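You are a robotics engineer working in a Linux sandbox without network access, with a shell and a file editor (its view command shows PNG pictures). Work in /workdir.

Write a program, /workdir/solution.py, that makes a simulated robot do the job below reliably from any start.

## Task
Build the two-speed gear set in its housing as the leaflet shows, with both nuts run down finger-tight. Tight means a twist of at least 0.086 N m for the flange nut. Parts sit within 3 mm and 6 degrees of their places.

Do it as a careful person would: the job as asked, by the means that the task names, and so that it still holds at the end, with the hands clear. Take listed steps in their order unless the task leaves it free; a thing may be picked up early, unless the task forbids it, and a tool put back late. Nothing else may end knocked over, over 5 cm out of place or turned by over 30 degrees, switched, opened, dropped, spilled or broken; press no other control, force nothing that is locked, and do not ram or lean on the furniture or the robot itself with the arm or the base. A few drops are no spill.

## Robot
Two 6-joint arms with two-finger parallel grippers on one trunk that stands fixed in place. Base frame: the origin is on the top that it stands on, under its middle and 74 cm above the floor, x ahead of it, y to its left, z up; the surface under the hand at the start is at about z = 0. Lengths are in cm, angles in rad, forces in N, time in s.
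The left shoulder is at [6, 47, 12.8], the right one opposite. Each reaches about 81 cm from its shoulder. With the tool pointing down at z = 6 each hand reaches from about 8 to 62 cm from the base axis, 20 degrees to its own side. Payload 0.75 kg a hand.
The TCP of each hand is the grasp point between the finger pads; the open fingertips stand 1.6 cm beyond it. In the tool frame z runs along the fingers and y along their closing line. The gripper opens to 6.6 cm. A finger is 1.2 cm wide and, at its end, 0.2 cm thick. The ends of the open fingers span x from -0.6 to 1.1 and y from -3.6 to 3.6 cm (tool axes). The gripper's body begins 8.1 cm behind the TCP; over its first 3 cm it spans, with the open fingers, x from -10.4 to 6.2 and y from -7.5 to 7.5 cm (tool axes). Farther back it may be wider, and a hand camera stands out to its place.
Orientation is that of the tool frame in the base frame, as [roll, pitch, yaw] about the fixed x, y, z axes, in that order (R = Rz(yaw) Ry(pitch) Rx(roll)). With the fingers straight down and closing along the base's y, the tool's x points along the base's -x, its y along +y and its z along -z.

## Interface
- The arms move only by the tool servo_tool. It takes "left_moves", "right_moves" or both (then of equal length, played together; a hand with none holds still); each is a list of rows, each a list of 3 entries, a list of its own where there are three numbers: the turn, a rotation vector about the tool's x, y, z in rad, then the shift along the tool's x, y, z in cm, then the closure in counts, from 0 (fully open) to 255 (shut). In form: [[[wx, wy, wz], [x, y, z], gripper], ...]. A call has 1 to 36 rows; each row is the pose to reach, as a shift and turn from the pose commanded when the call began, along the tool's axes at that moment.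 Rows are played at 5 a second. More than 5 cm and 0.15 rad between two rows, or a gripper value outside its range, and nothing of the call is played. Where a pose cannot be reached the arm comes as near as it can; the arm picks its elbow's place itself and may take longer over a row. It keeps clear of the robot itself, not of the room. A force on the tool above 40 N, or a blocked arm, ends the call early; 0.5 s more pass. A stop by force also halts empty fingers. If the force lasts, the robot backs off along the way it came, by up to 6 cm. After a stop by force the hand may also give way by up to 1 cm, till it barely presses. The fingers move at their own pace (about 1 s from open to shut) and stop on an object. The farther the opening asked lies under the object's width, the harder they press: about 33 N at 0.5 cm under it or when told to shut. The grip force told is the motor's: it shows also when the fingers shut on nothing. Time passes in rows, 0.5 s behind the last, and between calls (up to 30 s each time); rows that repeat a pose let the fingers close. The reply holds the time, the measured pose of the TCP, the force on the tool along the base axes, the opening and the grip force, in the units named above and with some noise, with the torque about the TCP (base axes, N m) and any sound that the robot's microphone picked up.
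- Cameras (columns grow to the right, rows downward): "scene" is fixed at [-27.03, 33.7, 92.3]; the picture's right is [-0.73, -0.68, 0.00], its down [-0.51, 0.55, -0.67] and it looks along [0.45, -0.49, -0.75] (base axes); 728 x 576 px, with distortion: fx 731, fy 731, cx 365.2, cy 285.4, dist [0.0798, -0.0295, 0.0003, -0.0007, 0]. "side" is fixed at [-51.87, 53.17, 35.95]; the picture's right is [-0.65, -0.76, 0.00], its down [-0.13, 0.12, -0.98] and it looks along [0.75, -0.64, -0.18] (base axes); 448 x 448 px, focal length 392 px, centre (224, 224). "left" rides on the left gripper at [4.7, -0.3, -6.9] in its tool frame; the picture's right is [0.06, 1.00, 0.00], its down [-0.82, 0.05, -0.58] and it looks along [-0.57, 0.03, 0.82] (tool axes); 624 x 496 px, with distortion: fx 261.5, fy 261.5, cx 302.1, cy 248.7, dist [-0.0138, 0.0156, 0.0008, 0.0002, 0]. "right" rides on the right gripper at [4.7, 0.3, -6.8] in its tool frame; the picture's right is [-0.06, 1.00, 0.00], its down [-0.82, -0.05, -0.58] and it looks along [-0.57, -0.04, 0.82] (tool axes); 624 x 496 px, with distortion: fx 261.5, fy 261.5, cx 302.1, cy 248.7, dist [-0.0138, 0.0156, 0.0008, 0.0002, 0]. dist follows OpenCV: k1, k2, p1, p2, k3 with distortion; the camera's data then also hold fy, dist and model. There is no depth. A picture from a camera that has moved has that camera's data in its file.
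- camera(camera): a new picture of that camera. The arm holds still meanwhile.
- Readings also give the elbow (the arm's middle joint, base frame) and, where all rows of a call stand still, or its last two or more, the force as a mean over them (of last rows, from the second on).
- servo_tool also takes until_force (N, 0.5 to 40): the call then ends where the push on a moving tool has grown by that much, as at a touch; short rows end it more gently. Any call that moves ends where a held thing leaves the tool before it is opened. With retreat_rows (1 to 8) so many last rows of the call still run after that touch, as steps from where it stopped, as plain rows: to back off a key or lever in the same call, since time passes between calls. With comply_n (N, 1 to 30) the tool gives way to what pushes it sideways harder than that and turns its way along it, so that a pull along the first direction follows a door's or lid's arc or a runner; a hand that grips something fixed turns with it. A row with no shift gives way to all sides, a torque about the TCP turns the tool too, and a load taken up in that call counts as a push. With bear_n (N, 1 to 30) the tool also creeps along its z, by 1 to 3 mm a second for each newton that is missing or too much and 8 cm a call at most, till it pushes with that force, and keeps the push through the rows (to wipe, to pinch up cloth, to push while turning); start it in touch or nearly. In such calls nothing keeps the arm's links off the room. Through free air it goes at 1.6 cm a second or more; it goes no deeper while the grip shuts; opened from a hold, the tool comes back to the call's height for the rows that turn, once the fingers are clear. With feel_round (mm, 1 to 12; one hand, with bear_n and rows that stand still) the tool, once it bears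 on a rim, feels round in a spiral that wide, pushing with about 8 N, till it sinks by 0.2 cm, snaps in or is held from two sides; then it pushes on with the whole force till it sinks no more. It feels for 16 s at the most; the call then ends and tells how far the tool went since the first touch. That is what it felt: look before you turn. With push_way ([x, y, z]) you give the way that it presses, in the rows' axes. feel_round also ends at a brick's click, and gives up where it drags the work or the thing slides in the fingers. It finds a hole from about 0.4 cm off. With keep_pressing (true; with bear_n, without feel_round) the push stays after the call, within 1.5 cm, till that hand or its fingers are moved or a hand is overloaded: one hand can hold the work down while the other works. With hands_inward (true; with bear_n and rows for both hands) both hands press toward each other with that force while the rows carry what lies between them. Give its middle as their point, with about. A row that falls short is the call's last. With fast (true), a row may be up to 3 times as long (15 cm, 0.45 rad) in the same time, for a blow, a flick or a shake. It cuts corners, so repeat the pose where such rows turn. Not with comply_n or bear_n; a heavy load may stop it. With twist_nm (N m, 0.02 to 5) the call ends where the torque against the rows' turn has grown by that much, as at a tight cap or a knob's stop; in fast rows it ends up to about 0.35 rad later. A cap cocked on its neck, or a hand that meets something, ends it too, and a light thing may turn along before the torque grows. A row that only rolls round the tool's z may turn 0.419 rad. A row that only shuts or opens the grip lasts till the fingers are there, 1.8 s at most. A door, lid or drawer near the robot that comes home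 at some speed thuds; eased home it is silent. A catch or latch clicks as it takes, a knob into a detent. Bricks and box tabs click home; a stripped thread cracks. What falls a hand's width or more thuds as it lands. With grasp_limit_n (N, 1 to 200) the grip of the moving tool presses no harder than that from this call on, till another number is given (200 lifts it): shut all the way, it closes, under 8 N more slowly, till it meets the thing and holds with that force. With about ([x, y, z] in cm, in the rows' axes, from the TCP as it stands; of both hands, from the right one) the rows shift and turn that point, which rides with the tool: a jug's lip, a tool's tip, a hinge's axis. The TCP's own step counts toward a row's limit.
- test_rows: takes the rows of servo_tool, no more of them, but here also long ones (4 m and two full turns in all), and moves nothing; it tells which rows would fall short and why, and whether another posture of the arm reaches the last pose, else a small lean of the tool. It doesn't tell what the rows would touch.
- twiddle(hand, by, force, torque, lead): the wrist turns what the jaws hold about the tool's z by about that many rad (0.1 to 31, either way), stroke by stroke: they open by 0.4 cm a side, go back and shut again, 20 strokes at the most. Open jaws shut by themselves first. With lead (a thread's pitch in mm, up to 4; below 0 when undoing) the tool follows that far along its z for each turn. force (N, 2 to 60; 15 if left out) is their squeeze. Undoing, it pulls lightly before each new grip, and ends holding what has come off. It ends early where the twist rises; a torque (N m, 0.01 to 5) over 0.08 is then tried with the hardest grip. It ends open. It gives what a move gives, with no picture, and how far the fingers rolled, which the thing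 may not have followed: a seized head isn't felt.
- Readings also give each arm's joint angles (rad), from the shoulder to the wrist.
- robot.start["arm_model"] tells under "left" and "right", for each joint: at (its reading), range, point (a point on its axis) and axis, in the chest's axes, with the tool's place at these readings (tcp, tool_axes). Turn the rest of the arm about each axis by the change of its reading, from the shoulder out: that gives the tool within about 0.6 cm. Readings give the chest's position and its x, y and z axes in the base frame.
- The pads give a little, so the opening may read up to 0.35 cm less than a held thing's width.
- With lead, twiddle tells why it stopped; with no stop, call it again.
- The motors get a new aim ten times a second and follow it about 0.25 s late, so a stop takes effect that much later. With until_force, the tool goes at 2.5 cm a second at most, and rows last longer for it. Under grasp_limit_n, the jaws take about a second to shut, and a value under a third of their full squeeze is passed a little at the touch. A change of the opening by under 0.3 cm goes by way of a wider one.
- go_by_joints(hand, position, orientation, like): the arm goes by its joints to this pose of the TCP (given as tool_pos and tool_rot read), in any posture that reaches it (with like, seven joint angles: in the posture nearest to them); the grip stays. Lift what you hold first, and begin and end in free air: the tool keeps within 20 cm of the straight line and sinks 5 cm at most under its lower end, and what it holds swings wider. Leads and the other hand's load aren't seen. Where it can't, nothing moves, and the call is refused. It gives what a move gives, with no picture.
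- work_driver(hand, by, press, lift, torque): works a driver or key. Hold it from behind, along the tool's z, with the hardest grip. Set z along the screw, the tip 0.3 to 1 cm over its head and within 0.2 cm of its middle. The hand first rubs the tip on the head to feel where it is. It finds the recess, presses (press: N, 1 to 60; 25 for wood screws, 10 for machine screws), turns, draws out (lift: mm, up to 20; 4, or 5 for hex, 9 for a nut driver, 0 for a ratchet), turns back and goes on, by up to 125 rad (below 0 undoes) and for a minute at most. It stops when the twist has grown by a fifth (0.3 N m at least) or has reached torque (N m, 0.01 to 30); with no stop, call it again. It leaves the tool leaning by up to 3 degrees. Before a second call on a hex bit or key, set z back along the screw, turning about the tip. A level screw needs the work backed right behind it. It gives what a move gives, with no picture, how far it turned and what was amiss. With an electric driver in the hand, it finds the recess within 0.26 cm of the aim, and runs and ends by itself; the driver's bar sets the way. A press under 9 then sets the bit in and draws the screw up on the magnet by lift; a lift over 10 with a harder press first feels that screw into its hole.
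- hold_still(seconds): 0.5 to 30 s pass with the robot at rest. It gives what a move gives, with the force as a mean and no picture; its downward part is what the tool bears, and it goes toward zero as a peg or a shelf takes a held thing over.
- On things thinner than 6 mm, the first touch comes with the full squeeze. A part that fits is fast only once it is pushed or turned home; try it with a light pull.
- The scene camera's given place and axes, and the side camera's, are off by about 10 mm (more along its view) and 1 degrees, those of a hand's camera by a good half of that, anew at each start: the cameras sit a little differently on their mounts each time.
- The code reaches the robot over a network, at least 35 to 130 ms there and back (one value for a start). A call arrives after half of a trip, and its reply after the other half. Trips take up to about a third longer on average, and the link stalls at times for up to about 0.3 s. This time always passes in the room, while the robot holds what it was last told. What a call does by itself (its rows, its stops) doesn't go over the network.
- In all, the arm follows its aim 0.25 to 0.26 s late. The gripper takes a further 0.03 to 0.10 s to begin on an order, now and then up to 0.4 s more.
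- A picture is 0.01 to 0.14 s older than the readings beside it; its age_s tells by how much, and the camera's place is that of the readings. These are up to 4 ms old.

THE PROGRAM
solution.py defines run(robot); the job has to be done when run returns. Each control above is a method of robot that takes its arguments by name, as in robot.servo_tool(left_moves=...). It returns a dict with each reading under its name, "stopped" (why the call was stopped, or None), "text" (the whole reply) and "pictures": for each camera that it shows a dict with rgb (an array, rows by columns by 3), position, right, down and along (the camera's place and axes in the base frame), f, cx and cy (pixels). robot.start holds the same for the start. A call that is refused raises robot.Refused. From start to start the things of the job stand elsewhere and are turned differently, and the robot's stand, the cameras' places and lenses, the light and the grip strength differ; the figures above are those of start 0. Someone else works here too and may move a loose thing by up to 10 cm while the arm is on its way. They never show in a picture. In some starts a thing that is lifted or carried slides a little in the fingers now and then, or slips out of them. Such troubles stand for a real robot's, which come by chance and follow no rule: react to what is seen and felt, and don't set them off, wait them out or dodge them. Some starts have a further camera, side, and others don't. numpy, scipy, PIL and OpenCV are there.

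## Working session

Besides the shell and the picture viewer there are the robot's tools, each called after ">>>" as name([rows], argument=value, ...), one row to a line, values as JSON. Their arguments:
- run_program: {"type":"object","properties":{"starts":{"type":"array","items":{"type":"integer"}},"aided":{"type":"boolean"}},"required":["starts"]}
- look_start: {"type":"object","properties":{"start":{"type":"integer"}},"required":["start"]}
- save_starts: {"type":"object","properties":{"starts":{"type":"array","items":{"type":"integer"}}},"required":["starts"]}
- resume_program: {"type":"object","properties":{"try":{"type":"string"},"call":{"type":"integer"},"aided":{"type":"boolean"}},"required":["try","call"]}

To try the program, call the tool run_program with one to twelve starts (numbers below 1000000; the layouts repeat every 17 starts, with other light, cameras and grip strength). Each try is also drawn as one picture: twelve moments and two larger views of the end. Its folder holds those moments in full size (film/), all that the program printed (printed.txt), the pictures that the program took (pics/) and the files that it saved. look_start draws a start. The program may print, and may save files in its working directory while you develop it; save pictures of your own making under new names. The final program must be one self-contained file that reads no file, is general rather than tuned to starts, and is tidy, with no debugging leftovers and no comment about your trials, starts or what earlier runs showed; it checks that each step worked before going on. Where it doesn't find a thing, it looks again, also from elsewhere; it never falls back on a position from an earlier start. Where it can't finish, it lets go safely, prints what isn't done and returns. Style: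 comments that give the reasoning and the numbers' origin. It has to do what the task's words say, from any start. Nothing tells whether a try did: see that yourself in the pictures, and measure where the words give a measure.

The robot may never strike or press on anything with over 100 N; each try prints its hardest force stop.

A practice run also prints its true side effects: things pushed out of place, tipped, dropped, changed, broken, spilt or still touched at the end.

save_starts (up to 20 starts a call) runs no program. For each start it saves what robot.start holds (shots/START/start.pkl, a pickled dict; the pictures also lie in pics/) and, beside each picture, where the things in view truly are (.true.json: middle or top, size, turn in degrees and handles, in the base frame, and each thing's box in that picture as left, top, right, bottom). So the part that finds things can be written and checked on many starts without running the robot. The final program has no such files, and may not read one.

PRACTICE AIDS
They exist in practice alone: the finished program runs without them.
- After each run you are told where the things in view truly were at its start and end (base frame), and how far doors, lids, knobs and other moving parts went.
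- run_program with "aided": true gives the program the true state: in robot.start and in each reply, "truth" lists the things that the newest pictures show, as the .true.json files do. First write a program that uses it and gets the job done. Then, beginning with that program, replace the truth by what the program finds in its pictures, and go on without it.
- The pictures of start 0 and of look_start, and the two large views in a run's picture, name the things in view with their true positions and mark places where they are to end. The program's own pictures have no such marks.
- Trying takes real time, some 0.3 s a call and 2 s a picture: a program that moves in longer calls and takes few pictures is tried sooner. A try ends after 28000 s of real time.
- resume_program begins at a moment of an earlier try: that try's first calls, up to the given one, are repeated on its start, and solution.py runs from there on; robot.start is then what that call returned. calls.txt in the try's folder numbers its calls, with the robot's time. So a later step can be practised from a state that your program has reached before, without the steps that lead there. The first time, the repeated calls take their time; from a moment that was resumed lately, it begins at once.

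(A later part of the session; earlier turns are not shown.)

```bash
cd /workdir; cat src/f_bench.py
```

```text
# ---------------------------------------------------------------------------
# The bench: where things are, and how a hand gets about between them
# ---------------------------------------------------------------------------

ON_TABLE = (PLATE, RACK, FORK, LARGE_DRIVE, LARGE_DRIVEN, SMALL_DRIVE, SMALL_DRIVEN, BEARING,
            SLEEVE, COLLAR, NUT)
COUNTS = {BEARING: 4, NUT: 2}
# A fallen part as two pictures show it: what speaks for it at all, and how well its edges fit.
Clue = namedtuple("Clue", "evidence edges pose")
# As far as the two hands reach.
TABLE = np.array(list(itertools.product(range(2, 63, 4), range(-54, 55, 4), [1.0])))


def hand_pose(point, heading, pitch=0.0):
    """The tool at a point, its camera looking along heading, its fingers raised by pitch."""
    return shift(*point) @ about(Z, heading) @ about(Y, -pitch) @ DOWN


def ground_tints(view, shape, pose, gap):
    """The colours of the ground just outside a shape."""
    corners = carry(pose, shape.corners).astype(np.float32)
    points, ways = along(cv2.convexHull(corners[:, :2].copy())[:, 0], 60)
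    points = np.insert(points + gap * ways[:, ::-1] * [1, -1], 2, corners[:, 2].min(), 1)
    return view.tints(points[~shape.hides(carry(inv(pose), points), (inv(pose) @ view.pose)[:3, 3])])


def bareness(view, shape, pose, table_tint):
    """How much of the ground round a shape has the table's hue."""
    _, red, blue = (ground_tints(view, shape, pose, 0.1 + 0.15 * shape.radius) - table_tint).T
    return np.mean((abs(red + blue) < 0.07) & (abs(red - blue) < 0.18))


def contrast(view, shape, pose):
    """From 0 to 1, how well the marked hue fills a part's outline and ends there."""
    inside = carry(pose, shape.patch if shape is BEARING else shape.inside)
    hull = cv2.convexHull(np.float32(view.pixels(carry(pose, shape.corners))))[:, 0]
    points, ways = along(hull, 60)
    gap = 0.25 * view.focal[0] / norm(view.pose[:3, 3] - pose[:3, 3])
    within, around = (np.nan_to_num(sample(view.marked, pixels[None]), nan=0.4).mean()
                      for pixels in (view.pixels(inside), points + gap * ways[:, ::-1] * [1, -1]))
    return within * (1 - around) ** 2


def from_above(shape, rest):
    """The edges that a part lying that way shows from above, as a flat shape; and its pose in it."""
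    if tilt_of(rest) == 0:
        return shape, rest
    rest = shift(*-carry(rest, shape.corners).mean(0)[:2]) @ rest
    points, ways = shape.edges(carry(inv(rest), 50 * UP))
    points = carry(rest, points)
    flat = Shape(face=points[:, 2].mean())
    flat.edge(np.insert(points[:, :2], 2, flat.face, 1), ways @ rest[:3, :3].T)
    return flat, rest


def middle_of(shape, pose):
    return carry(pose, (shape.corners.min(0) + shape.corners.max(0)) / 2)


def settled(shape, pose):
    """The nearest pose in which the part rests on the table, if there is one close by."""
    rolls = about(Z, shape.headings * (shape.fold != 1))
    ups = np.vstack([(rest @ rolls)[:, 2, :3] for rest in shape.rests]) @ pose[:3, :3].T
    middle = shift(*middle_of(shape, pose))
    flat = middle @ turn(np.cross(ups[ups[:, 2].argmax()], UP)) @ inv(middle) @ pose
    gap = carry(flat, shape.corners)[:, 2].min()
    return shift(z=-gap) @ flat if gap < 0.6 and ups[:, 2].max() > 0.9 else pose


def fit_stray(view, shape, pose, reach):
    """A fallen part most likely lies flat; it is let tilt only where that fits clearly better."""
    def hunt(start, spread, tries):
        to_part = restate(inv(shift(*middle_of(shape, start))) @ start)
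        return view.hunt(shape, start, to_part @ spread @ to_part.T + doubt(0, 0, 0, 0.2 * (shape.fold > 1)), tries, reach)

    flat = hunt(settled(shape, pose), doubt(0.4, 0.05, 0.005, 0.15), 8)
    tilted = hunt(pose, doubt(0.4, 0.5, 0.2, 0.15), 16)
    sunk = carry(tilted.pose, shape.corners)[:, 2].min() < -0.35
    return flat if sunk or credit(tilted) < credit(flat) + 0.1 else tilted


def colour_of(view, shape, pose, table_tint=None):
    """A part's colour, judged against the table (best that round it) so that the light cancels."""
    if table_tint is None:
        table_tint = np.median(ground_tints(view, shape, pose, 1.2), 0)
    light, red, blue = np.median(view.tints(carry(pose, shape.patch), (shape, pose)), 0) - table_tint
    if max(red, -blue) > 0.22:
        return "red" if red > -blue else "bronze"
    # Black and grey parts stay bluish even where they glare.
    return "bright" if light - 3 * blue > -0.35 else "dark"


class Bench:
    def __init__(self, robot):
        self.robot = robot
        self.arms = [Arm(robot, side) for side in SHOULDERS]
        self.housing = Thing(HOUSING, np.eye(4))
        self.posts = [Thing(POST, np.eye(4))] + [Thing(ARM_FOOT, shift(*at[:2]))
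                                                 for at in SHOULDERS.values()]
        self.loose, self.built = [], []
        self.working, self.lost_at = self.arms[0], None

    @property
    def things(self):
        return [self.housing] + self.built + self.loose

    @property
    def bins(self):
        """From this x on, bins 8 cm high may stand along the back of the table."""
        return self.housing.pose[0, 3] + 26

    # -- getting about --

    def room(self, points, but=None, floor=0.0):
        """The least distance of each set of points from all that rises above floor."""
        nearest = np.full(points.shape[:-2], 5.0)
        for thing in self.things + self.posts:
            reach = norm(points[..., :2] - thing.pose[:2, 3], axis=-1).min()
            if thing is not but and reach < thing.shape.radius + 5:
                local = carry(inv(thing.pose), points)
                for slab in thing.shape.slabs:
                    if thing.pose[2, 3] + slab.high[2] > floor:
                        nearest = np.minimum(nearest, slab.distance(local).min(-1))
        return nearest

    def travel(self, arm, goal, rest=1):
        """Up, across and down, high enough for the hand and its load to pass everything."""
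        self.working = arm
        for other in self.arms:
            if other is not arm and abs(other.tool[1, 3]) < 40:
                self.fly(other, self.parking(other))
        self.fly(arm, goal, rest)

    def parking(self, arm):
        x, y, _ = SHOULDERS[arm.side]
        return hand_pose((x + 22, 0.92 * y, 18), 0.0)

    def fly(self, arm, goal, rest=0):
        arm.slack = np.eye(4)
        points, pivot = hand_points(max(arm.width, arm.opening)), [0, 0, TIP_Z]
        if arm.held:
            load = carry(arm.hold, arm.held.shape.corners[::3])
            points, pivot = np.vstack([points, load]), arm.hold[:3, 3]
        start = arm.tool
        # Round the camera post or the leaflet, the way leads through the arm's own side.
        direct = arm.line(start, goal, 5.0)
        middle = direct[len(direct) // 2]
        routes = [[start, goal]] + [[start, shift(*(x, y * SHOULDERS[arm.side][1]) - middle[:2, 3]) @ middle, goal]
                                    for x, y in ((26, 0.5), (34, 0.8))]
        lowest = 10 if max(start[0, 3], goal[0, 3]) > self.bins - 11 else 4
        ways = []
        for stops, height in itertools.product(routes, range(lowest, 20, 2)):
            tops = [shift(z=max(height - carry(pose, pivot)[2], 0)) @ pose for pose in stops]
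            tops = [arm.leaned(pose, carry(pose, pivot)) for pose in tops]
            across = [pose for a, b in zip(tops, tops[1:]) for pose in arm.line(a, b, 1.5)]
            ways.append((self.room(carry(np.array(across), points)).min(), tops))
            if ways[-1][0] > 1.4:
                break
        room, tops = max(ways, key=lambda way: way[0])
        dbg("fly", arm.side, goal[:3, 3], "room", room, "z", tops[0][2, 3], len(tops))
        stops = [a for a, b in zip(tops + [goal], [start] + tops) if not np.allclose(a, b)]
        if stops and not arm.move(*stops, rest=rest):
            raise Trouble(f"the {arm.side} arm was stopped on its way")

    def viewpoint(self, arm, point, distance, spin=0.0, lean=0.0, pitch=0.0, slope=0.13):
        """A pose from which the point shows at that slope to the tool's z; the fingertips are at 0.5."""
        outward = point - SHOULDERS[arm.side]
        pose = (shift(*point) @ about(Z, np.arctan2(outward[1], outward[0])) @ about(Y, -lean)
                @ hand_pose((0, 0, 0), spin, pitch)
                @ shift(slope * distance - arm.mount[0, 3], 0, -distance - arm.mount[2, 3]))
        return arm.leaned(pose, point)

    # -- the housing, and the arms' errors measured against it --

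    def overviews(self):
        """Pictures of the whole table: the scene camera's, then one from each raised hand."""
        yield View(self.robot.camera(camera="scene")["pictures"]["scene"])
        for arm in self.arms:
            arm.move(hand_pose((18, SHOULDERS[arm.side][1] / 3, 26), 0.0), rest=2)
            view = arm.look()
            arm.move(self.parking(arm))
            yield view

    def spot_housing(self):
        """Find the housing roughly; gives the picture, and the housing's pose in its camera."""
        for view in self.overviews():
            places = Plan(view, (30, 0), 36, HOUSING.face, 0.25).find(HOUSING, 3)
            fits = [view.fit(HOUSING, pose @ about(Z, yaw), doubt(1, 1, 0.03, 0.05), (6, 4, 3, 2, 1.5))
                    for _, pose in places for yaw in (0, PI)]
            best = max(fits, key=credit)
            # Laid over it the wrong way round, the shape still finds two thirds of its edges.
            if best.share > 0.72:
                self.housing.pose = on_table(best.pose)
                return view, inv(view.pose) @ best.pose
        raise Trouble("the housing is nowhere to be seen")

    def spot_leaflet(self, views):
        """The leaflet stands behind the work and faces the robot; the hands must keep off it."""
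        for view in views:
            fit = view.hunt(LEAFLET, shift(51), np.diag(np.square([5, 14, 0.3, 0.01, 0.03, 0.12])), 60, 60)
            dbg("leaflet", fit.share, fit.count, fit.pose[:3, 3], yaw_of(fit.pose))
            if fit.share > 0.87 and fit.count > 70:
                self.posts.append(Thing(LEAFLET_BULK, on_table(fit.pose)))
                return

    def solve(self, arms, housing_doubt=1e-4):
        """Fit the arms' trims, and the housing's place, to all sightings."""
        def housing(v):
            return self.housing.pose @ step([v[0], v[1], 0, 0, 0, v[2] / 50])

        def errors(v):
            trims = zip(arms, v[3:].reshape(len(arms), -1))
            return np.concatenate([arm.misfit(trim, housing(v)) for arm, trim in trims]
                                  + [v[:3] / housing_doubt])

        now = np.concatenate([np.zeros(3)] + [arm.trim for arm in arms])
        best = least_squares(errors, now, method="lm", ftol=1e-4).x
        self.housing.pose = housing(best)
        for arm, trim in zip(arms, best[3:].reshape(len(arms), -1)):
            arm.trim = trim

    def calibrate(self):
        """Each hand looks at the housing in five postures; the pictures serve the search too."""
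        for arm in self.arms:
            arm.move(self.parking(arm))
        overview, seen = self.spot_housing()
        taken = []
        for arm in self.arms:
            for way in 2 * [(30, 0, 0.5), (25, 1.3, 0.1, 0.3), (23, 2.5, 0.3), (22, 0.3), (25, -1.3, 0.1, 0.3)]:
                self.travel(arm, self.viewpoint(arm, carry(self.housing.pose, DECK * UP), *way), 2)
                view = arm.look([self.housing])
                taken.append((arm, arm.joints, view))
                spread = arm.spread(self.housing.pose, np.full(6, 0.025)) + doubt(1, 1, 0.01, 0.02)
                view.things = []
                fit = view.hunt(HOUSING, self.housing.pose, spread / (1 + len(arm.sightings)) ** 2, 40, 40)
                if fit.share > 0.7:
                    arm.note(view, fit)
                    self.solve(self.arms, 1.5)
                if len(arm.sightings) == 5:
                    break
            if len(arm.sightings) < 3:
                raise Trouble(f"the {arm.side} hand's camera does not make out the housing")
        for arm, joints, view in taken:
            view.pose, view.things = arm.true_tool(joints, arm.trim) @ arm.mount, self.things
            arm.view = view
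        for arm in self.arms:
            arm.table_tint = np.nanmedian(np.vstack([ground_tints(view, HOUSING, self.housing.pose, 2.5)
                                                     for own, _, view in taken if own is arm]), 0)
        overview.pose = self.housing.pose @ inv(seen)
        self.spot_leaflet([overview] + [view for _, _, view in taken])
        for arm, _, view in taken:
            self.scan(arm, view)

    def sight(self, arm, learn=False):
        """A picture near the housing; the housing in it tells where the hand truly is."""
        view = arm.look(self.things)
        fingers_only = view.free.copy()
        if arm.held:
            for slab in arm.held.shape.slabs:
                view.cover(carry(arm.tool @ arm.hold, slab.corners))
        fit = view.fit(HOUSING, self.housing.pose, arm.spread(self.housing.pose))
        if fit.share < 0.6:
            fit = view.hunt(HOUSING, self.housing.pose, 9 * arm.spread(self.housing.pose), 4, 16)
        view.free = fingers_only
        dbg("  sight", fit.share, fit.count, between(arm.tool, self.housing.pose @ inv(fit.pose) @ arm.tool) * [10, 10, 10, 1e3, 1e3, 1e3])
        if fit.share >= 0.6:
            if learn:
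                arm.note(view, fit)
                self.solve([arm])
            view.pose = self.housing.pose @ inv(fit.pose) @ view.pose
            arm.slack = inv(arm.tool) @ view.pose @ inv(arm.mount)
        return view

    # -- finding parts --

    def missing(self, shapes=ON_TABLE):
        known = [thing.shape for thing in self.things]
        return [shape for shape in shapes if known.count(shape) < COUNTS.get(shape, 1)]

    def candidates(self, arm, view, shape, plan):
        """Places in a plan that have the shape's edges and colour, and bare table all round."""
        def looks_right(pose):
            return (bareness(view, shape, pose, arm.table_tint) > 0.7
                    and colour_of(view, shape, pose) == shape.colour)

        for merit, pose in plan.find(shape, 8 if shape.radius < 3 else 3):
            if merit > 0.2 and norm(view.pose[:3, 3] - pose[:3, 3]) < 45 and looks_right(pose):
                fit = view.fit(shape, pose, doubt(0.5, 0.2, 0.01, 0.2), (4, 3, 2, 1.5))
                if shape in (SMALL_DRIVE, LARGE_DRIVE):  # any tooth fits; the bore must decide
                    turned = fit.pose @ about(Z, shape.headings[:len(shape.headings) // 6])
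                    fit = max((view.fit(shape, pose, doubt(0.05, 0.05, 0.005, 0.01), (2, 1.5))
                               for pose in turned), key=credit)
                whole = len(shape.edges((inv(fit.pose) @ view.pose)[:3, 3])[0])
                least = 0.55 if shape in GEARS else 0.72
                if fit.count > 0.7 * whole and fit.share > least and looks_right(fit.pose):
                    yield fit

    def scan(self, arm, view):
        """Enter the missing things that a picture shows on the table."""
        ray = view.pose[:3, :3] @ [0, -0.35, 1]
        middle, plans = view.pose[:3, 3] - ray * view.pose[2, 3] / ray[2], {}
        for shape in self.missing():
            key = shape.face, 0.125 if shape.radius < 3 else 0.25
            if key not in plans:
                plans[key] = Plan(view, middle, 25, *key)
            for fit in self.candidates(arm, view, shape, plans[key]):
                if shape in self.missing() and self.room(fit.pose[None, :3, 3]) > 0.5:
                    dbg("found", shape.name, fit.pose[:3, 3], fit.share)
                    self.loose.append(Thing(shape, fit.pose))

    def could_lie(self, shape, pose, slack):
        """A part lies inside nothing, and rests on the table or on something known."""
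        corners, inside = carry(pose, shape.corners[::3]), carry(pose, shape.inside)
        lowest, gaps = corners[:, 2].min(), self.room(inside[:, None])
        return (min(lowest, np.percentile(gaps, 20)) > -slack
                and min(lowest, gaps.min(), self.room(corners)) < slack)

    def hue_fails(self, shape, pose):
        """Upright steel mirrors the table, and a rod that lies on the rack has much its hue."""
        if tilt_of(pose) < 0.1:
            return shape is not NUT
        return shape in RODS and abs(tilt_of(pose) - PI / 2) < 0.15 and any(
            thing.shape is RACK and RACK.slabs[0].distance(middle_of(shape, inv(thing.pose) @ pose)) < 1.2
            for thing in self.loose)

    def evidence(self, view, shape, fit):
        """From 0 to 1, what speaks for a fallen part: its edges, and its hue against the ground."""
        by_hue = credit(fit) ** 0.5 * contrast(view, shape, fit.pose)
        by_edges = 2 * (credit(fit) - 0.38) * self.hue_fails(shape, fit.pose)
        return self.could_lie(shape, fit.pose, 0.55) * max(by_hue, by_edges)

    def strays(self, view, shape, middle, reach):
        """Fits of a fallen part, however it lies and whatever it lies on; the likeliest first."""
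        fits = []
        for rest in shape.rests:
            flat, rest = from_above(shape, rest)
            # It may lie on the table, on something flat, the rack, the deck or the plate, or ring a shaft.
            grounds = (0, 1, RACK.height, DECK) + (PLATE_TOP,) * (shape in (BEARING, NUT))
            for ground in grounds + (4, 6, 8) * (flat is shape and shape not in RODS):
                plan = Plan(view, middle, reach, ground + flat.face, 0.125)
                quarters = [0] if flat is shape else range(4)
                for (merit, place), quarter in itertools.product(plan.find(flat, 2 + int(reach / 2)), quarters):
                    pose = place @ about(Z, quarter * PI / 2) @ rest
                    if (merit > 0.15 and self.could_lie(shape, pose, 0.9)
                            and (merit > 0.25 and self.hue_fails(shape, pose) or contrast(view, shape, pose) > 0.25)):
                        fits.append(fit_stray(view, shape, pose, 6))
        return sorted(fits, key=lambda fit: -self.evidence(view, shape, fit))

    def follow_up(self, arm, view, shape, checked):
        """Look at the likeliest stray in a picture from another side, and note how it holds up."""
        view.single_out(shape, arm.table_tint)
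        view.wipe_known(shape)
        fits = [fit for fit in self.strays(view, shape, arm.tool[:3, 3], 18)
                if sum(apart(fit.pose, clue.pose) < 2.5 for clue in checked) < 2]
        dbg("  strays", [(round(float(self.evidence(view, shape, fit)), 2), fit.pose[:3, 3], round(float(tilt_of(fit.pose)), 2)) for fit in fits[:2]], truth_near(np.eye(4), 200, shape.name))
        if not fits or self.evidence(view, shape, fits[0]) < 0.25:
            return
        middle = middle_of(shape, fits[0].pose)
        looks = list(self.close_looks(middle, 16))
        if not looks:
            return
        other, pose = max(looks, key=lambda look: apart(look[1] @ look[0].mount, view.pose))
        self.travel(other, pose)
        closer = other.look(self.things)
        closer.single_out(shape, other.table_tint)
        closer.wipe_known(shape)
        rivals = [fit for fit in fits if norm(middle_of(shape, fit.pose) - middle) < 2.5][:4]
        clues = []
        for rival in rivals + self.strays(closer, shape, middle, max(shape.radius, shape.height / 2) + 2)[:4]:
            second = fit_stray(closer, shape, rival.pose, 12)
            first = view.hunt(shape, second.pose, arm.spread(second.pose), 1, 4)
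            evidence = min(self.evidence(view, shape, first), self.evidence(closer, shape, second))
            clues.append(Clue(evidence, credit(first) * credit(second), second.pose))
        checked.append(max(clues, key=lambda clue: clue.evidence * clue.edges))
        dbg("  checked", *checked[-1][:2], checked[-1].pose[:3, 3], checked[-1].pose[:3, 2], truth_off(checked[-1].pose, shape))

    def close_looks(self, point, distance):
        """Poses from which the nearer hand sees a point from above."""
        arm = self.working if abs(point[1]) < 8 else self.arms[int(point[1] < 0)]
        for spin in 0, 2.6, -1.3, 1.3:
            for farther in 0, 4, 8:
                pose = self.viewpoint(arm, point, distance + farther, spin, 0.1, slope=0.33)
                if arm.margin(pose) > 0 and self.room(carry(pose, hand_points(FULL_OPEN))) > 1:
                    yield arm, pose
                    break

    def wide_looks(self, point, spread):
        """Poses that cover the table; each shows the most of what is still unseen near point."""
        likely = np.exp(-norm(TABLE[:, :2] - point, axis=1) / spread)
        lookouts = []
        for arm, x, y, heading in itertools.product(self.arms, (16, 27, 38), (0.3, 0.6, 0.9),
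                                                    (0, -1.5, 1.5, 3.1)):
            pose = hand_pose((x, y * SHOULDERS[arm.side][1], 23), heading, 0.25)
            if arm.margin(pose) > 0 and self.room(carry(pose, hand_points(FULL_OPEN))) > 2:
                arm.view.pose = pose @ arm.mount
                covered = norm(TABLE - arm.view.pose[:3, 3], axis=1) < 42
                for corner in itertools.product((-2, 2), (-2, 2), [0]):
                    covered &= arm.view.shows(TABLE + corner)
                lookouts.append((arm, pose, covered))

        def worth(lookout):
            arm, pose, covered = lookout
            effort = 4 + abs(arm.joints_for(pose) - arm.joints).max() + 6 * (arm is not self.working)
            return likely @ covered / effort

        for _ in range(24):
            lookouts.sort(key=worth)
            arm, pose, covered = lookouts.pop()
            likely[covered] *= 0.15
            yield arm, pose

    def search(self, shapes):
        """Look over the table, first where something went missing, till the shapes are found."""
        looks, checked = self.wide_looks((28, 0), 60), []
        if self.lost_at is not None:
            looks = itertools.chain(self.close_looks(np.r_[self.lost_at, 0], 22),
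                                    self.wide_looks(self.lost_at, 15))
        for count in itertools.count():
            if not self.missing(shapes):
                return
            arm, pose = next(looks, (None, None))
            if not arm:
                raise Trouble("not found: " + ", ".join(shape.name for shape in self.missing(shapes)))
            arm.opening = FULL_OPEN
            self.travel(arm, pose)
            view = arm.look(self.things)
            self.scan(arm, view)
            if self.lost_at is not None and self.missing(shapes):
                self.follow_up(arm, view, shapes[0], checked)
                # The longer nothing better turns up, the less it takes to convince.
                clues = [clue for clue in checked if clue.evidence > max(0.46 - 0.015 * count, 0.28)]
                if clues:
                    best = max(clues, key=lambda clue: clue.evidence * clue.edges)
                    self.loose.append(Thing(shapes[0], best.pose, stray=True))
```

```bash
cd /workdir; sed -n 268,292p src/g_job.py; wc src/*
```

```text
            push = carry(pose, (shape.face - 0.7) * UP) - carry(above, [TIP_X, 0, TIP_Z])
            arm.move(shift(*push + 1.2 * UP) @ above, shift(*push) @ above, pace=0.7, touching=True, rest=1)
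            dbg("  pressed", between(shift(*push) @ above, arm.tool) * [10, 10, 10, 1e3, 1e3, 1e3])
            arm.move(shift(z=-0.7) @ above, pace=1.5)
            arm.opening = shape.width + 0.8
        arm.move(above, pace=1.5, rest=2)

    def inspect(self, arm):
        """See that the last part is on its seat; if not, it counts as loose or lost again."""
        thing, task = self.built[-1], STEPS[len(self.built) - 1]
        shape, seat = thing.shape, self.goal(task)
        spread = doubt(0.1, 0.2, 0.06 if shape is BEARING else 0.02, 0.3 if shape is INPUT_SHAFT else 0.05)
        for arm, lookout in itertools.chain([(arm, None)], self.close_looks(carry(seat, shape.face * UP), 14)):
            if lookout is not None:
                arm.opening = FULL_OPEN
                self.travel(arm, lookout)
            view = self.sight(arm)
            fit = view.hunt(shape, thing.pose, spread, 10, 6)
            dbg("  seated", fit.share, fit.count, between(seat, fit.pose) * [10, 10, 10, 1e3, 1e3, 1e3], truth_off(fit.pose, shape))
            # A hole has the same edges as the rod that should fill it, so the colour must agree too.
            if credit(fit) > 0.42 and colour_of(view, shape, fit.pose, arm.table_tint) == shape.colour:
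                break
        else:
            self.lost_at = self.built.pop().pose[:2, 3]
            raise Trouble(f"the {shape.name} is not to be seen on its seat")
    99    362   2694 src/a_geom.py
   138    776   6554 src/b_shape.py
   273   1373  10891 src/c_parts.py
   234   1609  12741 src/d_view.py
   294   1838  14645 src/e_arm.py
   436   2684  23171 src/f_bench.py
   570   3712  30758 src/g_job.py
  2044  12354 101454 total
```

```bash
cd /workdir; cat src/a_geom.py src/b_shape.py src/c_parts.py
```

```text
import itertools
from collections import namedtuple

import cv2
import numpy as np
from scipy.optimize import least_squares
from scipy.spatial.transform import Rotation

# ---------------------------------------------------------------------------
# Poses: 4 x 4 matrices (or stacks of them), in cm and rad
# ---------------------------------------------------------------------------

norm, inv, PI = np.linalg.norm, np.linalg.inv, np.pi
X, Y, Z = range(3)
UP = np.array([0.0, 0.0, 1.0])


class Trouble(Exception):
    """A step did not work out; the message says what was seen."""


def shift(x=0.0, y=0.0, z=0.0):
    m = np.eye(4)
    m[:3, 3] = x, y, z
    return m


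def about(axis, angle):
    i, j = (axis + 1) % 3, (axis + 2) % 3
    m = np.zeros(np.shape(angle) + (4, 4)) + np.eye(4)
    m[..., i, i] = m[..., j, j] = np.cos(angle)
    m[..., j, i], m[..., i, j] = np.sin(angle), -np.sin(angle)
    return m


def turn(vector):
    m = np.eye(4)
    m[:3, :3] = cv2.Rodrigues(np.array(vector, float))[0]
    return m


def step(six):
    """The move [shift, rotation vector] as a pose."""
    return shift(*six[:3]) @ turn(six[3:])


def between(a, b):
    """The move, in a's axes, that takes pose a to pose b."""
    m = inv(a) @ b
    turns = Rotation.from_matrix(m[..., :3, :3].reshape(-1, 3, 3)).as_rotvec()
    return np.concatenate([m[..., :3, 3], turns.reshape(m.shape[:-2] + (3,))], -1)


def restate(pose):
    """The matrix that rewrites a small move of the outer frame in the axes of pose."""
    back = pose[:3, :3].T
    return np.block([[back, back @ np.cross(np.eye(3), pose[:3, 3]).T], [np.zeros((3, 3)), back]])


def carry(pose, points):
    turned = np.asarray(points, float) @ np.swapaxes(pose[..., :3, :3], -1, -2)
    return turned + (pose[:3, 3] if pose.ndim == 2 else pose[..., None, :3, 3])


def yaw_of(pose):
    return np.arctan2(pose[1, 0] - pose[0, 1], pose[0, 0] + pose[1, 1])


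def tilt_of(pose):
    return np.arccos(np.clip(pose[2, 2], -1, 1))


def on_table(pose):
    return shift(*pose[:2, 3]) @ about(Z, yaw_of(pose))


def level(pose, height):
    return shift(z=height - pose[2, 3]) @ pose


def apart(a, b):
    """Distance between two poses as seen from above."""
    return norm(a[:2, 3] - b[:2, 3])


def wrap(angle, period=2 * PI):
    return (angle + period / 2) % period - period / 2


def unit(v):
    return v / np.maximum(norm(v, axis=-1, keepdims=True), 1e-9)


def doubt(side, height, tilt, yaw, pivot=0.0):
    """Covariance of a pose from standard deviations; it tilts about the height pivot."""
    to_foot = restate(shift(z=-pivot))
    return to_foot @ np.diag(np.square([side, side, height, tilt, tilt, yaw])) @ to_foot.T


# ---------------------------------------------------------------------------
# Shapes: every part is a stack of flat outlines drawn out along its z
# ---------------------------------------------------------------------------

def circle(radius, x=0.0, y=0.0, corners=48):
    a = (np.arange(corners) + 0.5) * 2 * PI / corners
    return np.c_[x + radius * np.cos(a), y + radius * np.sin(a)]


def hexagon(flats, x=0.0, y=0.0):
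    """A flat faces along x."""
    return circle(flats / np.sqrt(3), x, y, 6)


def box(x0, x1, y0, y1, radius=0.01):
    a = np.linspace(0, PI / 2, 7)
    middles = [(x1 - radius, y1 - radius), (x0 + radius, y1 - radius),
               (x0 + radius, y0 + radius), (x1 - radius, y0 + radius)]
    return np.vstack([m + radius * np.c_[np.cos(a + k * PI / 2), np.sin(a + k * PI / 2)]
                      for k, m in enumerate(middles)])


def along(outline, count):
    """Evenly spread points of a closed outline, and its directions there."""
    sides = np.roll(outline, -1, 0) - outline
    ends = np.r_[0, np.cumsum(norm(sides, axis=1))]
    at = (np.arange(count) + 0.5) * ends[-1] / count
    i = np.searchsorted(ends, at) - 1
    return outline[i] + unit(sides[i]) * (at - ends[i])[:, None], unit(sides[i])


class Slab:
    """An outline with holes, between two heights."""
    CELL = 0.025

    def __init__(self, outline, z0, z1, holes=()):
        self.corners = np.vstack([np.insert(outline, 2, z, 1) for z in (z0, z1)])
        self.low, self.high = np.r_[outline.min(0), z0], np.r_[outline.max(0), z1]
        size = (self.high - self.low)[:2]
        self.filled = np.zeros((size[::-1] / self.CELL).astype(int) + 2, np.uint8)
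        for line, value in [(outline, 1)] + [(hole, 0) for hole in holes]:
            cells = np.rint((line - self.low[:2]) / self.CELL).astype(np.int32)
            cv2.fillPoly(self.filled, [cells], value)
        rows, columns = np.nonzero(cv2.erode(self.filled, np.ones((7, 7), np.uint8), borderValue=0))
        heights = np.random.default_rng(0).uniform(z0, z1, len(rows))
        self.inside = np.c_[self.low[:2] + self.CELL * np.c_[columns, rows], heights][::len(rows) // 30]
        # As an obstacle it is a box, its corners rounded to give the area of its hull.
        hull = cv2.contourArea(cv2.convexHull(outline.astype(np.float32)))
        self.corner = min(np.sqrt(max(size.prod() - hull, 0) / (4 - PI)), size.min() / 2)

    def blocks(self, points, eye):
        ray = eye - points
        ray[ray == 0] = 1e-9
        a, b = (self.low - points) / ray, (self.high - points) / ray
        # The first millimetre of a ray is left out, or edges would hide themselves.
        enter = np.maximum(np.minimum(a, b).max(1), 0.1 / norm(ray, axis=1))
        leave = np.minimum(np.maximum(a, b).min(1), 1)
        hit = enter < leave
        if hit.any():
            t = np.linspace(enter[hit], leave[hit], 12)[..., None]
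            cells = np.rint((points[hit] + t * ray[hit] - self.low) / self.CELL).astype(int)
            hit[hit] = self.filled[cells[..., 1], cells[..., 0]].any(0)
        return hit

    def distance(self, points):
        """Everything under the slab counts as solid too."""
        out = np.maximum(self.low - points, points - self.high)[..., :2] + self.corner
        side = norm(np.maximum(out, 0), axis=-1) + np.minimum(out.max(-1), 0) - self.corner
        return np.maximum(side, points[..., 2] - self.high[2])


# Which half of a level edge shows well. Those of the underside show from below only.
NEAR, FAR, ROUND, UNDER = 1, -1, 0, 2


class Shape:
    """Slabs, and those edges of them that show in a picture. The origin is at the foot.

    face: the height at which most edges lie; fold: how often it repeats in a turn (0: round).
    """

    def __init__(self, face=0.0, fold=1):
        self.face, self.fold = face, fold
        self.slabs, self.walls = [], []
        self.points, self.ways, self.sides = np.zeros((0, 3)), np.zeros((0, 3)), np.zeros(0)
        self.corners = self.inside = np.zeros((0, 3))
        self.radius = self.height = 0.0

    def slab(self, outline, z0, z1, *holes):
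        self.slabs.append(Slab(outline, z0, z1, holes))
        self.corners = np.vstack([self.corners, self.slabs[-1].corners])
        self.inside = np.vstack([self.inside, self.slabs[-1].inside])
        self.radius = max(self.radius, norm(outline, axis=1).max())
        self.height = max(self.height, z1)

    def edge(self, points, ways, side=ROUND):
        self.points = np.vstack([self.points, points])
        self.ways = np.vstack([self.ways, np.broadcast_to(ways, points.shape)])
        self.sides = np.r_[self.sides, np.full(len(points), side)]

    def line(self, a, b, count):
        self.edge(np.linspace(a, b, count + 4)[2:-2], unit(np.subtract(b, a)))

    def rim(self, outline, z, count, side=ROUND, keep=None):
        """A level edge with the material on its left; side tells which half shows well."""
        points, ways = along(outline, count)
        kept = keep(*points.T) if keep else slice(None)
        self.edge(np.insert(points[kept], 2, z, 1), np.insert(ways[kept], 2, 0, 1), side)

    def wall(self, outline, z0, z1, count):
        """A convex upright wall: its two outermost lines depend on the viewer."""
        self.walls.append((outline, np.linspace(z0, z1, count + 2)[1:-1]))

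    def edges(self, eye):
        """Points and directions of the edges that show from eye."""
        outs = np.cross(self.ways, UP)
        facing = np.where(self.sides == UNDER, eye[2] < self.points[:, 2],
                          ((eye - self.points) * outs).sum(1) * self.sides >= 0)
        points, ways, outs = [self.points[facing]], [self.ways[facing]], [outs[facing]]
        for outline, heights in self.walls:
            rays = (outline - eye[:2]) @ [1, 1j]
            bearing = np.angle(rays * rays.mean().conjugate())
            for i in (bearing.argmin(), bearing.argmax()) if np.ptp(bearing) < 2 else ():
                repeat = np.ones((len(heights), 1))
                points.append(np.c_[repeat * outline[i], heights])
                ways.append(repeat * UP)
                outs.append(repeat * np.r_[unit(outline[i] - outline.mean(0)), 0])
        points, ways = np.vstack(points), np.vstack(ways)
        shown = ~self.hides(points + 0.05 * np.vstack(outs), eye)
        return points[shown], ways[shown]

    def hides(self, points, eye):
        hidden = np.zeros(len(points), bool)
        for slab in self.slabs:
            hidden |= slab.blocks(points, eye)
        return hidden


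# ---------------------------------------------------------------------------
# The parts. All sizes are measured in close pictures of the hand cameras.
# ---------------------------------------------------------------------------

# Axes of the gear set in the housing, whose x runs from the input to the output shaft.
INPUT, OUTPUT, RAIL_AT = (-2.06, 0.0), (2.06, 0.0), (5.48, -3.4)
STUDS = (-7.8, 0.0), (7.8, 0.0)
DECK, BOSS_TOP, PILLAR_TOP, STUD_TOP = 2.4, 5.55, 8.53, 10.48
SHAFT_TOP, PLATE_TOP = 10.2, 9.52


def housing_shape():
    s = Shape(face=0.92)
    base, block = box(-12.5, 12.5, -6.6, 6.6), box(-9.6, 9.6, -4.98, 3.6, 1.19)
    s.slab(base * 0.995, 0, 0.92)
    s.rim(base, 0.92, 160, FAR)
    s.rim(base, 0.15, 160, NEAR)
    s.slab(block, 0.92, DECK)
    s.rim(block, DECK, 140)
    for at in itertools.product((-11.4, 11.4), (-5.5, 5.5)):
        s.slab(hexagon(1.1, *at), 0.92, 1.42)
        s.rim(hexagon(1.1, *at), 1.42, 12)
    for at in (INPUT, OUTPUT):
        s.rim(circle(1.68, *at), DECK - 0.06, 36)
    for at in STUDS:
        pillar, stud = circle(1.05, *at), circle(0.48, *at)
        s.slab(box(at[0] - 0.3, at[0] + 0.3, 0, 2.6), DECK, 4.4)
        s.slab(circle(1.35, *at), DECK, 4.8)
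        s.slab(pillar, DECK, PILLAR_TOP)
        s.rim(pillar, PILLAR_TOP, 24)
        s.wall(pillar, 6.1, PILLAR_TOP, 6)
        s.slab(stud, PILLAR_TOP, STUD_TOP)
        s.rim(stud, PILLAR_TOP, 16, NEAR)
        s.wall(stud, PILLAR_TOP, STUD_TOP, 8)
        s.rim(circle(0.41, *at), STUD_TOP, 16, FAR)
    boss = circle(0.97, *RAIL_AT)
    s.slab(boss, DECK, BOSS_TOP)
    s.rim(boss, BOSS_TOP, 24)
    s.wall(boss, DECK, BOSS_TOP, 6)
    s.rim(circle(0.42, *RAIL_AT), BOSS_TOP - 0.04, 16)
    return s


def rack_shape():
    s = Shape(face=1.8, fold=2)
    block, ears = box(-1.8, 1.8, -6.8, 6.8, 0.3), box(-1.2, 1.2, -9, 9)
    s.slab(block, 0, 1.8)
    s.rim(block, 1.8, 100)
    s.rim(block, 0.0, 100, NEAR)
    s.slab(ears, 0, 0.3)
    s.rim(ears, 0.3, 120, keep=lambda x, y: abs(y) > 7)
    for y in (-8, 8):
        s.rim(circle(0.45, 0, y), 0.55, 16)
    return s


def bearing_shape():
    s = Shape(face=1.0, fold=0)
    s.slab(circle(1.6), 0, 0.95, circle(0.6))
    s.rim(circle(1.595), 0.85, 48, FAR)
    s.rim(circle(1.565), 0.05, 32, NEAR)
    s.rim(circle(1.332), 1.05, 48)
    s.rim(circle(0.92), 1.05, 36)
    s.rim(circle(0.605)[::-1], 0.95, 24)
    return s


def gear_shape(teeth, root, tip, bore):
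    s = Shape(face=1.3, fold=np.gcd(teeth, 6 if len(bore) == 6 else 0))
    flank = np.array([(root, 0.2), ((root + tip) / 2, 0.19), (tip, 0.07)])
    tooth = np.r_[flank * [1, -1], flank[::-1]] @ [1, 1j]
    ring = np.outer(np.exp(2j * PI * np.arange(teeth) / teeth), tooth).ravel()
    outline = np.c_[ring.real, ring.imag]
    s.slab(outline, 0.1, 1.3, bore)
    s.slab(circle(1.1), 0, 1.4, bore)
    for z, side in (1.3, ROUND), (0.1, NEAR):
        s.rim(outline, z, 11 * teeth, side, keep=lambda x, y: np.hypot(x, y) > root + 0.2)
    s.rim(bore[::-1], 1.37, 30)
    return s


def sleeve_shape():
    s = Shape(face=2.0, fold=0)
    outside, bore = circle(1.093), circle(0.8)
    s.slab(outside, 0, 2, bore)
    s.rim(outside, 1.98, 48)
    s.rim(bore[::-1], 1.98, 36)
    s.rim(outside, 0.05, 48, NEAR)
    s.wall(outside, 0, 2, 12)
    s.rim(outside, 0, 36, UNDER)
    s.rim(bore[::-1], 0, 30, UNDER)
    return s


def collar_shape():
    s = Shape(face=2.0, fold=0)
    for radius, z0, z1 in (1.6, 0, 0.55), (1.2, 0, 2), (1.6, 1.45, 1.95):
        s.slab(circle(radius), z0, z1, circle(0.71))
    s.rim(circle(1.603), 1.95, 60)
    s.rim(circle(0.72)[::-1], 1.92, 36)
    for z in 0.08, 0.52, 1.49:
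        s.rim(circle(1.6), z, 24, NEAR)
    for radius, z0, z1 in (1.6, 0, 0.55), (1.2, 0.55, 1.45), (1.6, 1.45, 2):
        s.wall(circle(radius), z0, z1, 3)
    s.rim(circle(1.6), 0, 48, UNDER)
    s.rim(circle(0.72)[::-1], 0, 30, UNDER)
    return s


def nut_shape():
    s = Shape(face=1.0, fold=6)
    s.slab(circle(1.03), 0, 0.2, circle(0.5))
    s.slab(hexagon(1.72), 0, 1, circle(0.5))
    s.rim(hexagon(1.72), 1.0, 48)
    s.rim(circle(0.5)[::-1], 1.0, 30)
    s.rim(circle(1.03), 0.05, 30, NEAR)
    s.wall(hexagon(1.72), 0.2, 1, 4)
    s.rim(circle(1.03), 0, 48, UNDER)
    s.rim(circle(0.5)[::-1], 0, 30, UNDER)
    for corner in hexagon(1.72):
        s.line([*corner, 0.1], [*corner, 1.1], 6)
    return s


def shaft_shape(body, fold):
    s = Shape(face=8.2, fold=fold)
    journal, shoulder = circle(0.58), circle(0.98)
    for outline, z0, z1 in (journal, 0, 8.1), (shoulder, 1, 1.5), (body, 1.5, 6.3):
        s.slab(outline, z0, z1)
    s.rim(journal, 0.12, 16, NEAR)
    s.rim(shoulder, 1.02, 24, NEAR)
    s.rim(shoulder, 1.5, 40)
    s.rim(body, 1.5, 24, NEAR)
    s.wall(body, 1.5, 6.3, 16)
    s.wall(journal, 6.4, 8.1, 8)
    s.rim(journal, 8.06, 24)
    s.rim(circle(0.44), 8.2, 16)
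    for corner in body[:fold]:
        s.line([*corner, 1.5], [*corner, 6.3], 16)
    return s


def rail_shape():
    s = Shape(face=6.8, fold=0)
    s.slab(circle(0.39), 0, 6.72)
    s.wall(circle(0.39), 0.1, 6.7, 26)
    s.rim(circle(0.39), 0.1, 16, NEAR)
    s.rim(circle(0.39), 6.72, 24, FAR)
    s.rim(circle(0.34), 6.75, 20, NEAR)
    return s


def fork_shape():
    """The origin is under the boss, and the prongs point along -x."""
    s = Shape(face=0.6)
    half = np.array([(-0.6, 0.68), (-3.1, 1.02), (-4.01, 1.85), (-5.58, 1.85), (-5.58, 1.5),
                     (-5.13, 1.28), (-4.31, 1.28), (-3.57, 0.55)])
    blade, boss = np.r_[half, half[::-1] * [1, -1]], circle(0.98)
    s.slab(blade, 0, 0.6)
    s.rim(blade, 0.6, 130, keep=lambda x, y: x < -0.9)
    s.rim(blade, 0.02, 130, NEAR, keep=lambda x, y: x < -0.9)
    s.slab(boss, 0, 2.4, circle(0.43))
    s.rim(boss, 2.38, 36)
    s.rim(boss, 0.02, 36, NEAR, keep=lambda x, y: x > -0.6)
    s.wall(boss, 0.5, 2.4, 8)
    s.rim(circle(0.43)[::-1], 2.33, 20)
    s.rim(blade, 0, 130, UNDER, keep=lambda x, y: x < -0.7)
    s.rim(boss, 0, 36, UNDER, keep=lambda x, y: x > -0.6)
    s.rim(circle(0.43)[::-1], 0, 20, UNDER)
    return s


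def plate_shape():
    s = Shape(face=1.0)
    bar, tab = box(-9.17, 9.17, -2.27, 2.27, 1.2), box(4.28, 6.68, -4.6, -1.4, 0.8)
    holes = [circle(0.53, *at) for at in STUDS] + [circle(0.47, *RAIL_AT)]
    pockets = [circle(1.66, *at) for at in (INPUT, OUTPUT)]
    bores = [circle(0.99, *at) for at in (INPUT, OUTPUT)]
    s.slab(bar, 0, 0.5, *holes, *bores)
    s.slab(bar, 0.5, 1, *holes, *pockets)
    s.slab(tab, 0, 1, *holes)
    for z, side in (1.0, FAR), (0.0, NEAR):
        s.rim(bar, z, 150, side, keep=lambda x, y: (y > 0) | (abs(x - 5.48) > 1.3))
        s.rim(tab, z, 40, side, keep=lambda x, y: y < -2.4)
    for hole in holes:
        s.rim(hole[::-1], 0.93, 20)
    for pocket, bore in zip(pockets, bores):
        s.rim(pocket[::-1], 0.95, 36)
        s.rim(bore[::-1], 0.5, 24)
        s.rim(bore[::-1], 0.0, 24, NEAR)
    return s


def leaflet_shapes():
    """The outline of an A3 board that leans back by 0.55 rad, and stairs that enclose it."""
    outline, stairs = Shape(), Shape()
    rise = np.array([np.sin(0.55), 0, np.cos(0.55)])
    corners = [up * rise + [0, y, 0.2] for up, y in ((0, -21), (0, 21), (29.7, 21), (29.7, -21))]
    for a, b in zip(corners, np.roll(corners, 1, 0)):
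        outline.line(a, b, 40)
    marks = np.outer([0, 2, 4, 7, 10, 14, 18, 23, 30], rise)
    for low, high in zip(marks, marks[1:]):
        stairs.slab(box(low[0], high[0] + 2, -21.5, 21.5), 0, high[2])
    return outline, stairs


def post_shape(*steps):
    s = Shape()
    for radius, height in steps:
        s.slab(circle(radius), 0, height)
    return s


def resting(shape, pose):
    """The shape turned as in that pose, over the origin and just touching the table."""
    return shift(*-pose[:2, 3], -carry(pose, shape.corners)[:, 2].min()) @ pose


def kind(shape, name, colour, patch, width=0.0, grip_height=0.0, grips=24, first_grip=0.0,
         rests=((Y, 0), (Y, PI / 2))):
    """Add what tells a part from the others, and how it is held.

    patch: points of its face that have its colour. The fingertips take it at grip_height,
    where it is that wide, from one of so many evenly spread headings.
    rests: the ways it can lie on the table, as turns from upright.
    """
    shape.name, shape.colour, shape.patch = name, colour, np.insert(patch, 2, shape.face, 1)
    shape.width, shape.grip_height = width, grip_height
    shape.headings = first_grip + np.arange(grips) * 2 * PI / grips
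    shape.rests = [resting(shape, about(axis, angle)) for axis, angle in rests]
    return shape


SMALL, LARGE = (12, 1.26, 1.88), (18, 2.08, 2.71)
HOUSING = housing_shape()
LEAFLET, LEAFLET_BULK = leaflet_shapes()
RACK = kind(rack_shape(), "shaft rack", "bright", box(-1.4, 1.4, -6.3, 6.3, 1.3))
BEARING = kind(bearing_shape(), "ball bearing", "red", circle(1.14), 3.2, 0.48)
INPUT_SHAFT = kind(shaft_shape(hexagon(1.28), 6), "input shaft", "dark", circle(0.2), 1.16, 6.5,
                   rests=[(Y, 1.63), (Y, 0)])
OUTPUT_SHAFT = kind(shaft_shape(circle(0.685), 0), "output shaft", "bright", circle(0.2), 1.16, 6.5,
                    rests=[(Y, 1.63), (Y, 0)])
SMALL_DRIVE = kind(gear_shape(*SMALL, hexagon(1.47)), "small drive gear", "dark",
                   circle(1.05), 3.76, 0.3, 12)
SMALL_DRIVEN = kind(gear_shape(*SMALL, circle(0.72)), "small driven gear", "bright",
                    circle(1.05), 3.76, 0.3, 12)
LARGE_DRIVE = kind(gear_shape(*LARGE, hexagon(1.47)), "large drive gear", "dark",
                   circle(1.6), 5.4, 0.4, 18)
LARGE_DRIVEN = kind(gear_shape(*LARGE, circle(0.72)), "large driven gear", "bright",
                    circle(1.6), 5.4, 0.4, 18)
GEARS = SMALL_DRIVE, SMALL_DRIVEN, LARGE_DRIVE, LARGE_DRIVEN
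SLEEVE = kind(sleeve_shape(), "spacer sleeve", "bronze", circle(0.97), 2.2, 0.9)
COLLAR = kind(collar_shape(), "shift collar", "bright", circle(1.15), 3.2, 1.2)
FORK = kind(fork_shape(), "shift fork", "bronze", box(-3.2, -1.5, -0.4, 0.4, 0.3), 1.98, 1.0,
            rests=[(Y, 0), (X, PI / 2), (X, -PI / 2), (Y, PI + 0.37)])
RAIL = kind(rail_shape(), "shift rail", "bright", circle(0.15), 0.78, 5.6,
            rests=[(Y, PI / 2), (Y, 0)])
PLATE = kind(plate_shape(), "bearing plate", "dark", box(-6, 6, -1.95, 1.95, 1.9), 4.6, 0.3, 2,
             rests=[(Y, 0)])
NUT = kind(nut_shape(), "flange nut", "bright", circle(0.7), 1.72, 0.38, 12, PI / 6,
           rests=[(Y, 0), (Y, 1.78), (Y, PI)])
RODS = INPUT_SHAFT, OUTPUT_SHAFT, RAIL
# The robot's own camera post and the feet of its arms, with some room to spare.
POST, ARM_FOOT = post_shape((5.5, 8), (4, 90)), post_shape((9.5, 17))


class Thing:
    """rack: the rack that it stands in; stray: it need not stand level on bare table."""

    def __init__(self, shape, pose, rack=None, stray=False):
        self.shape, self.pose, self.rack, self.stray = shape, pose, rack, stray
```

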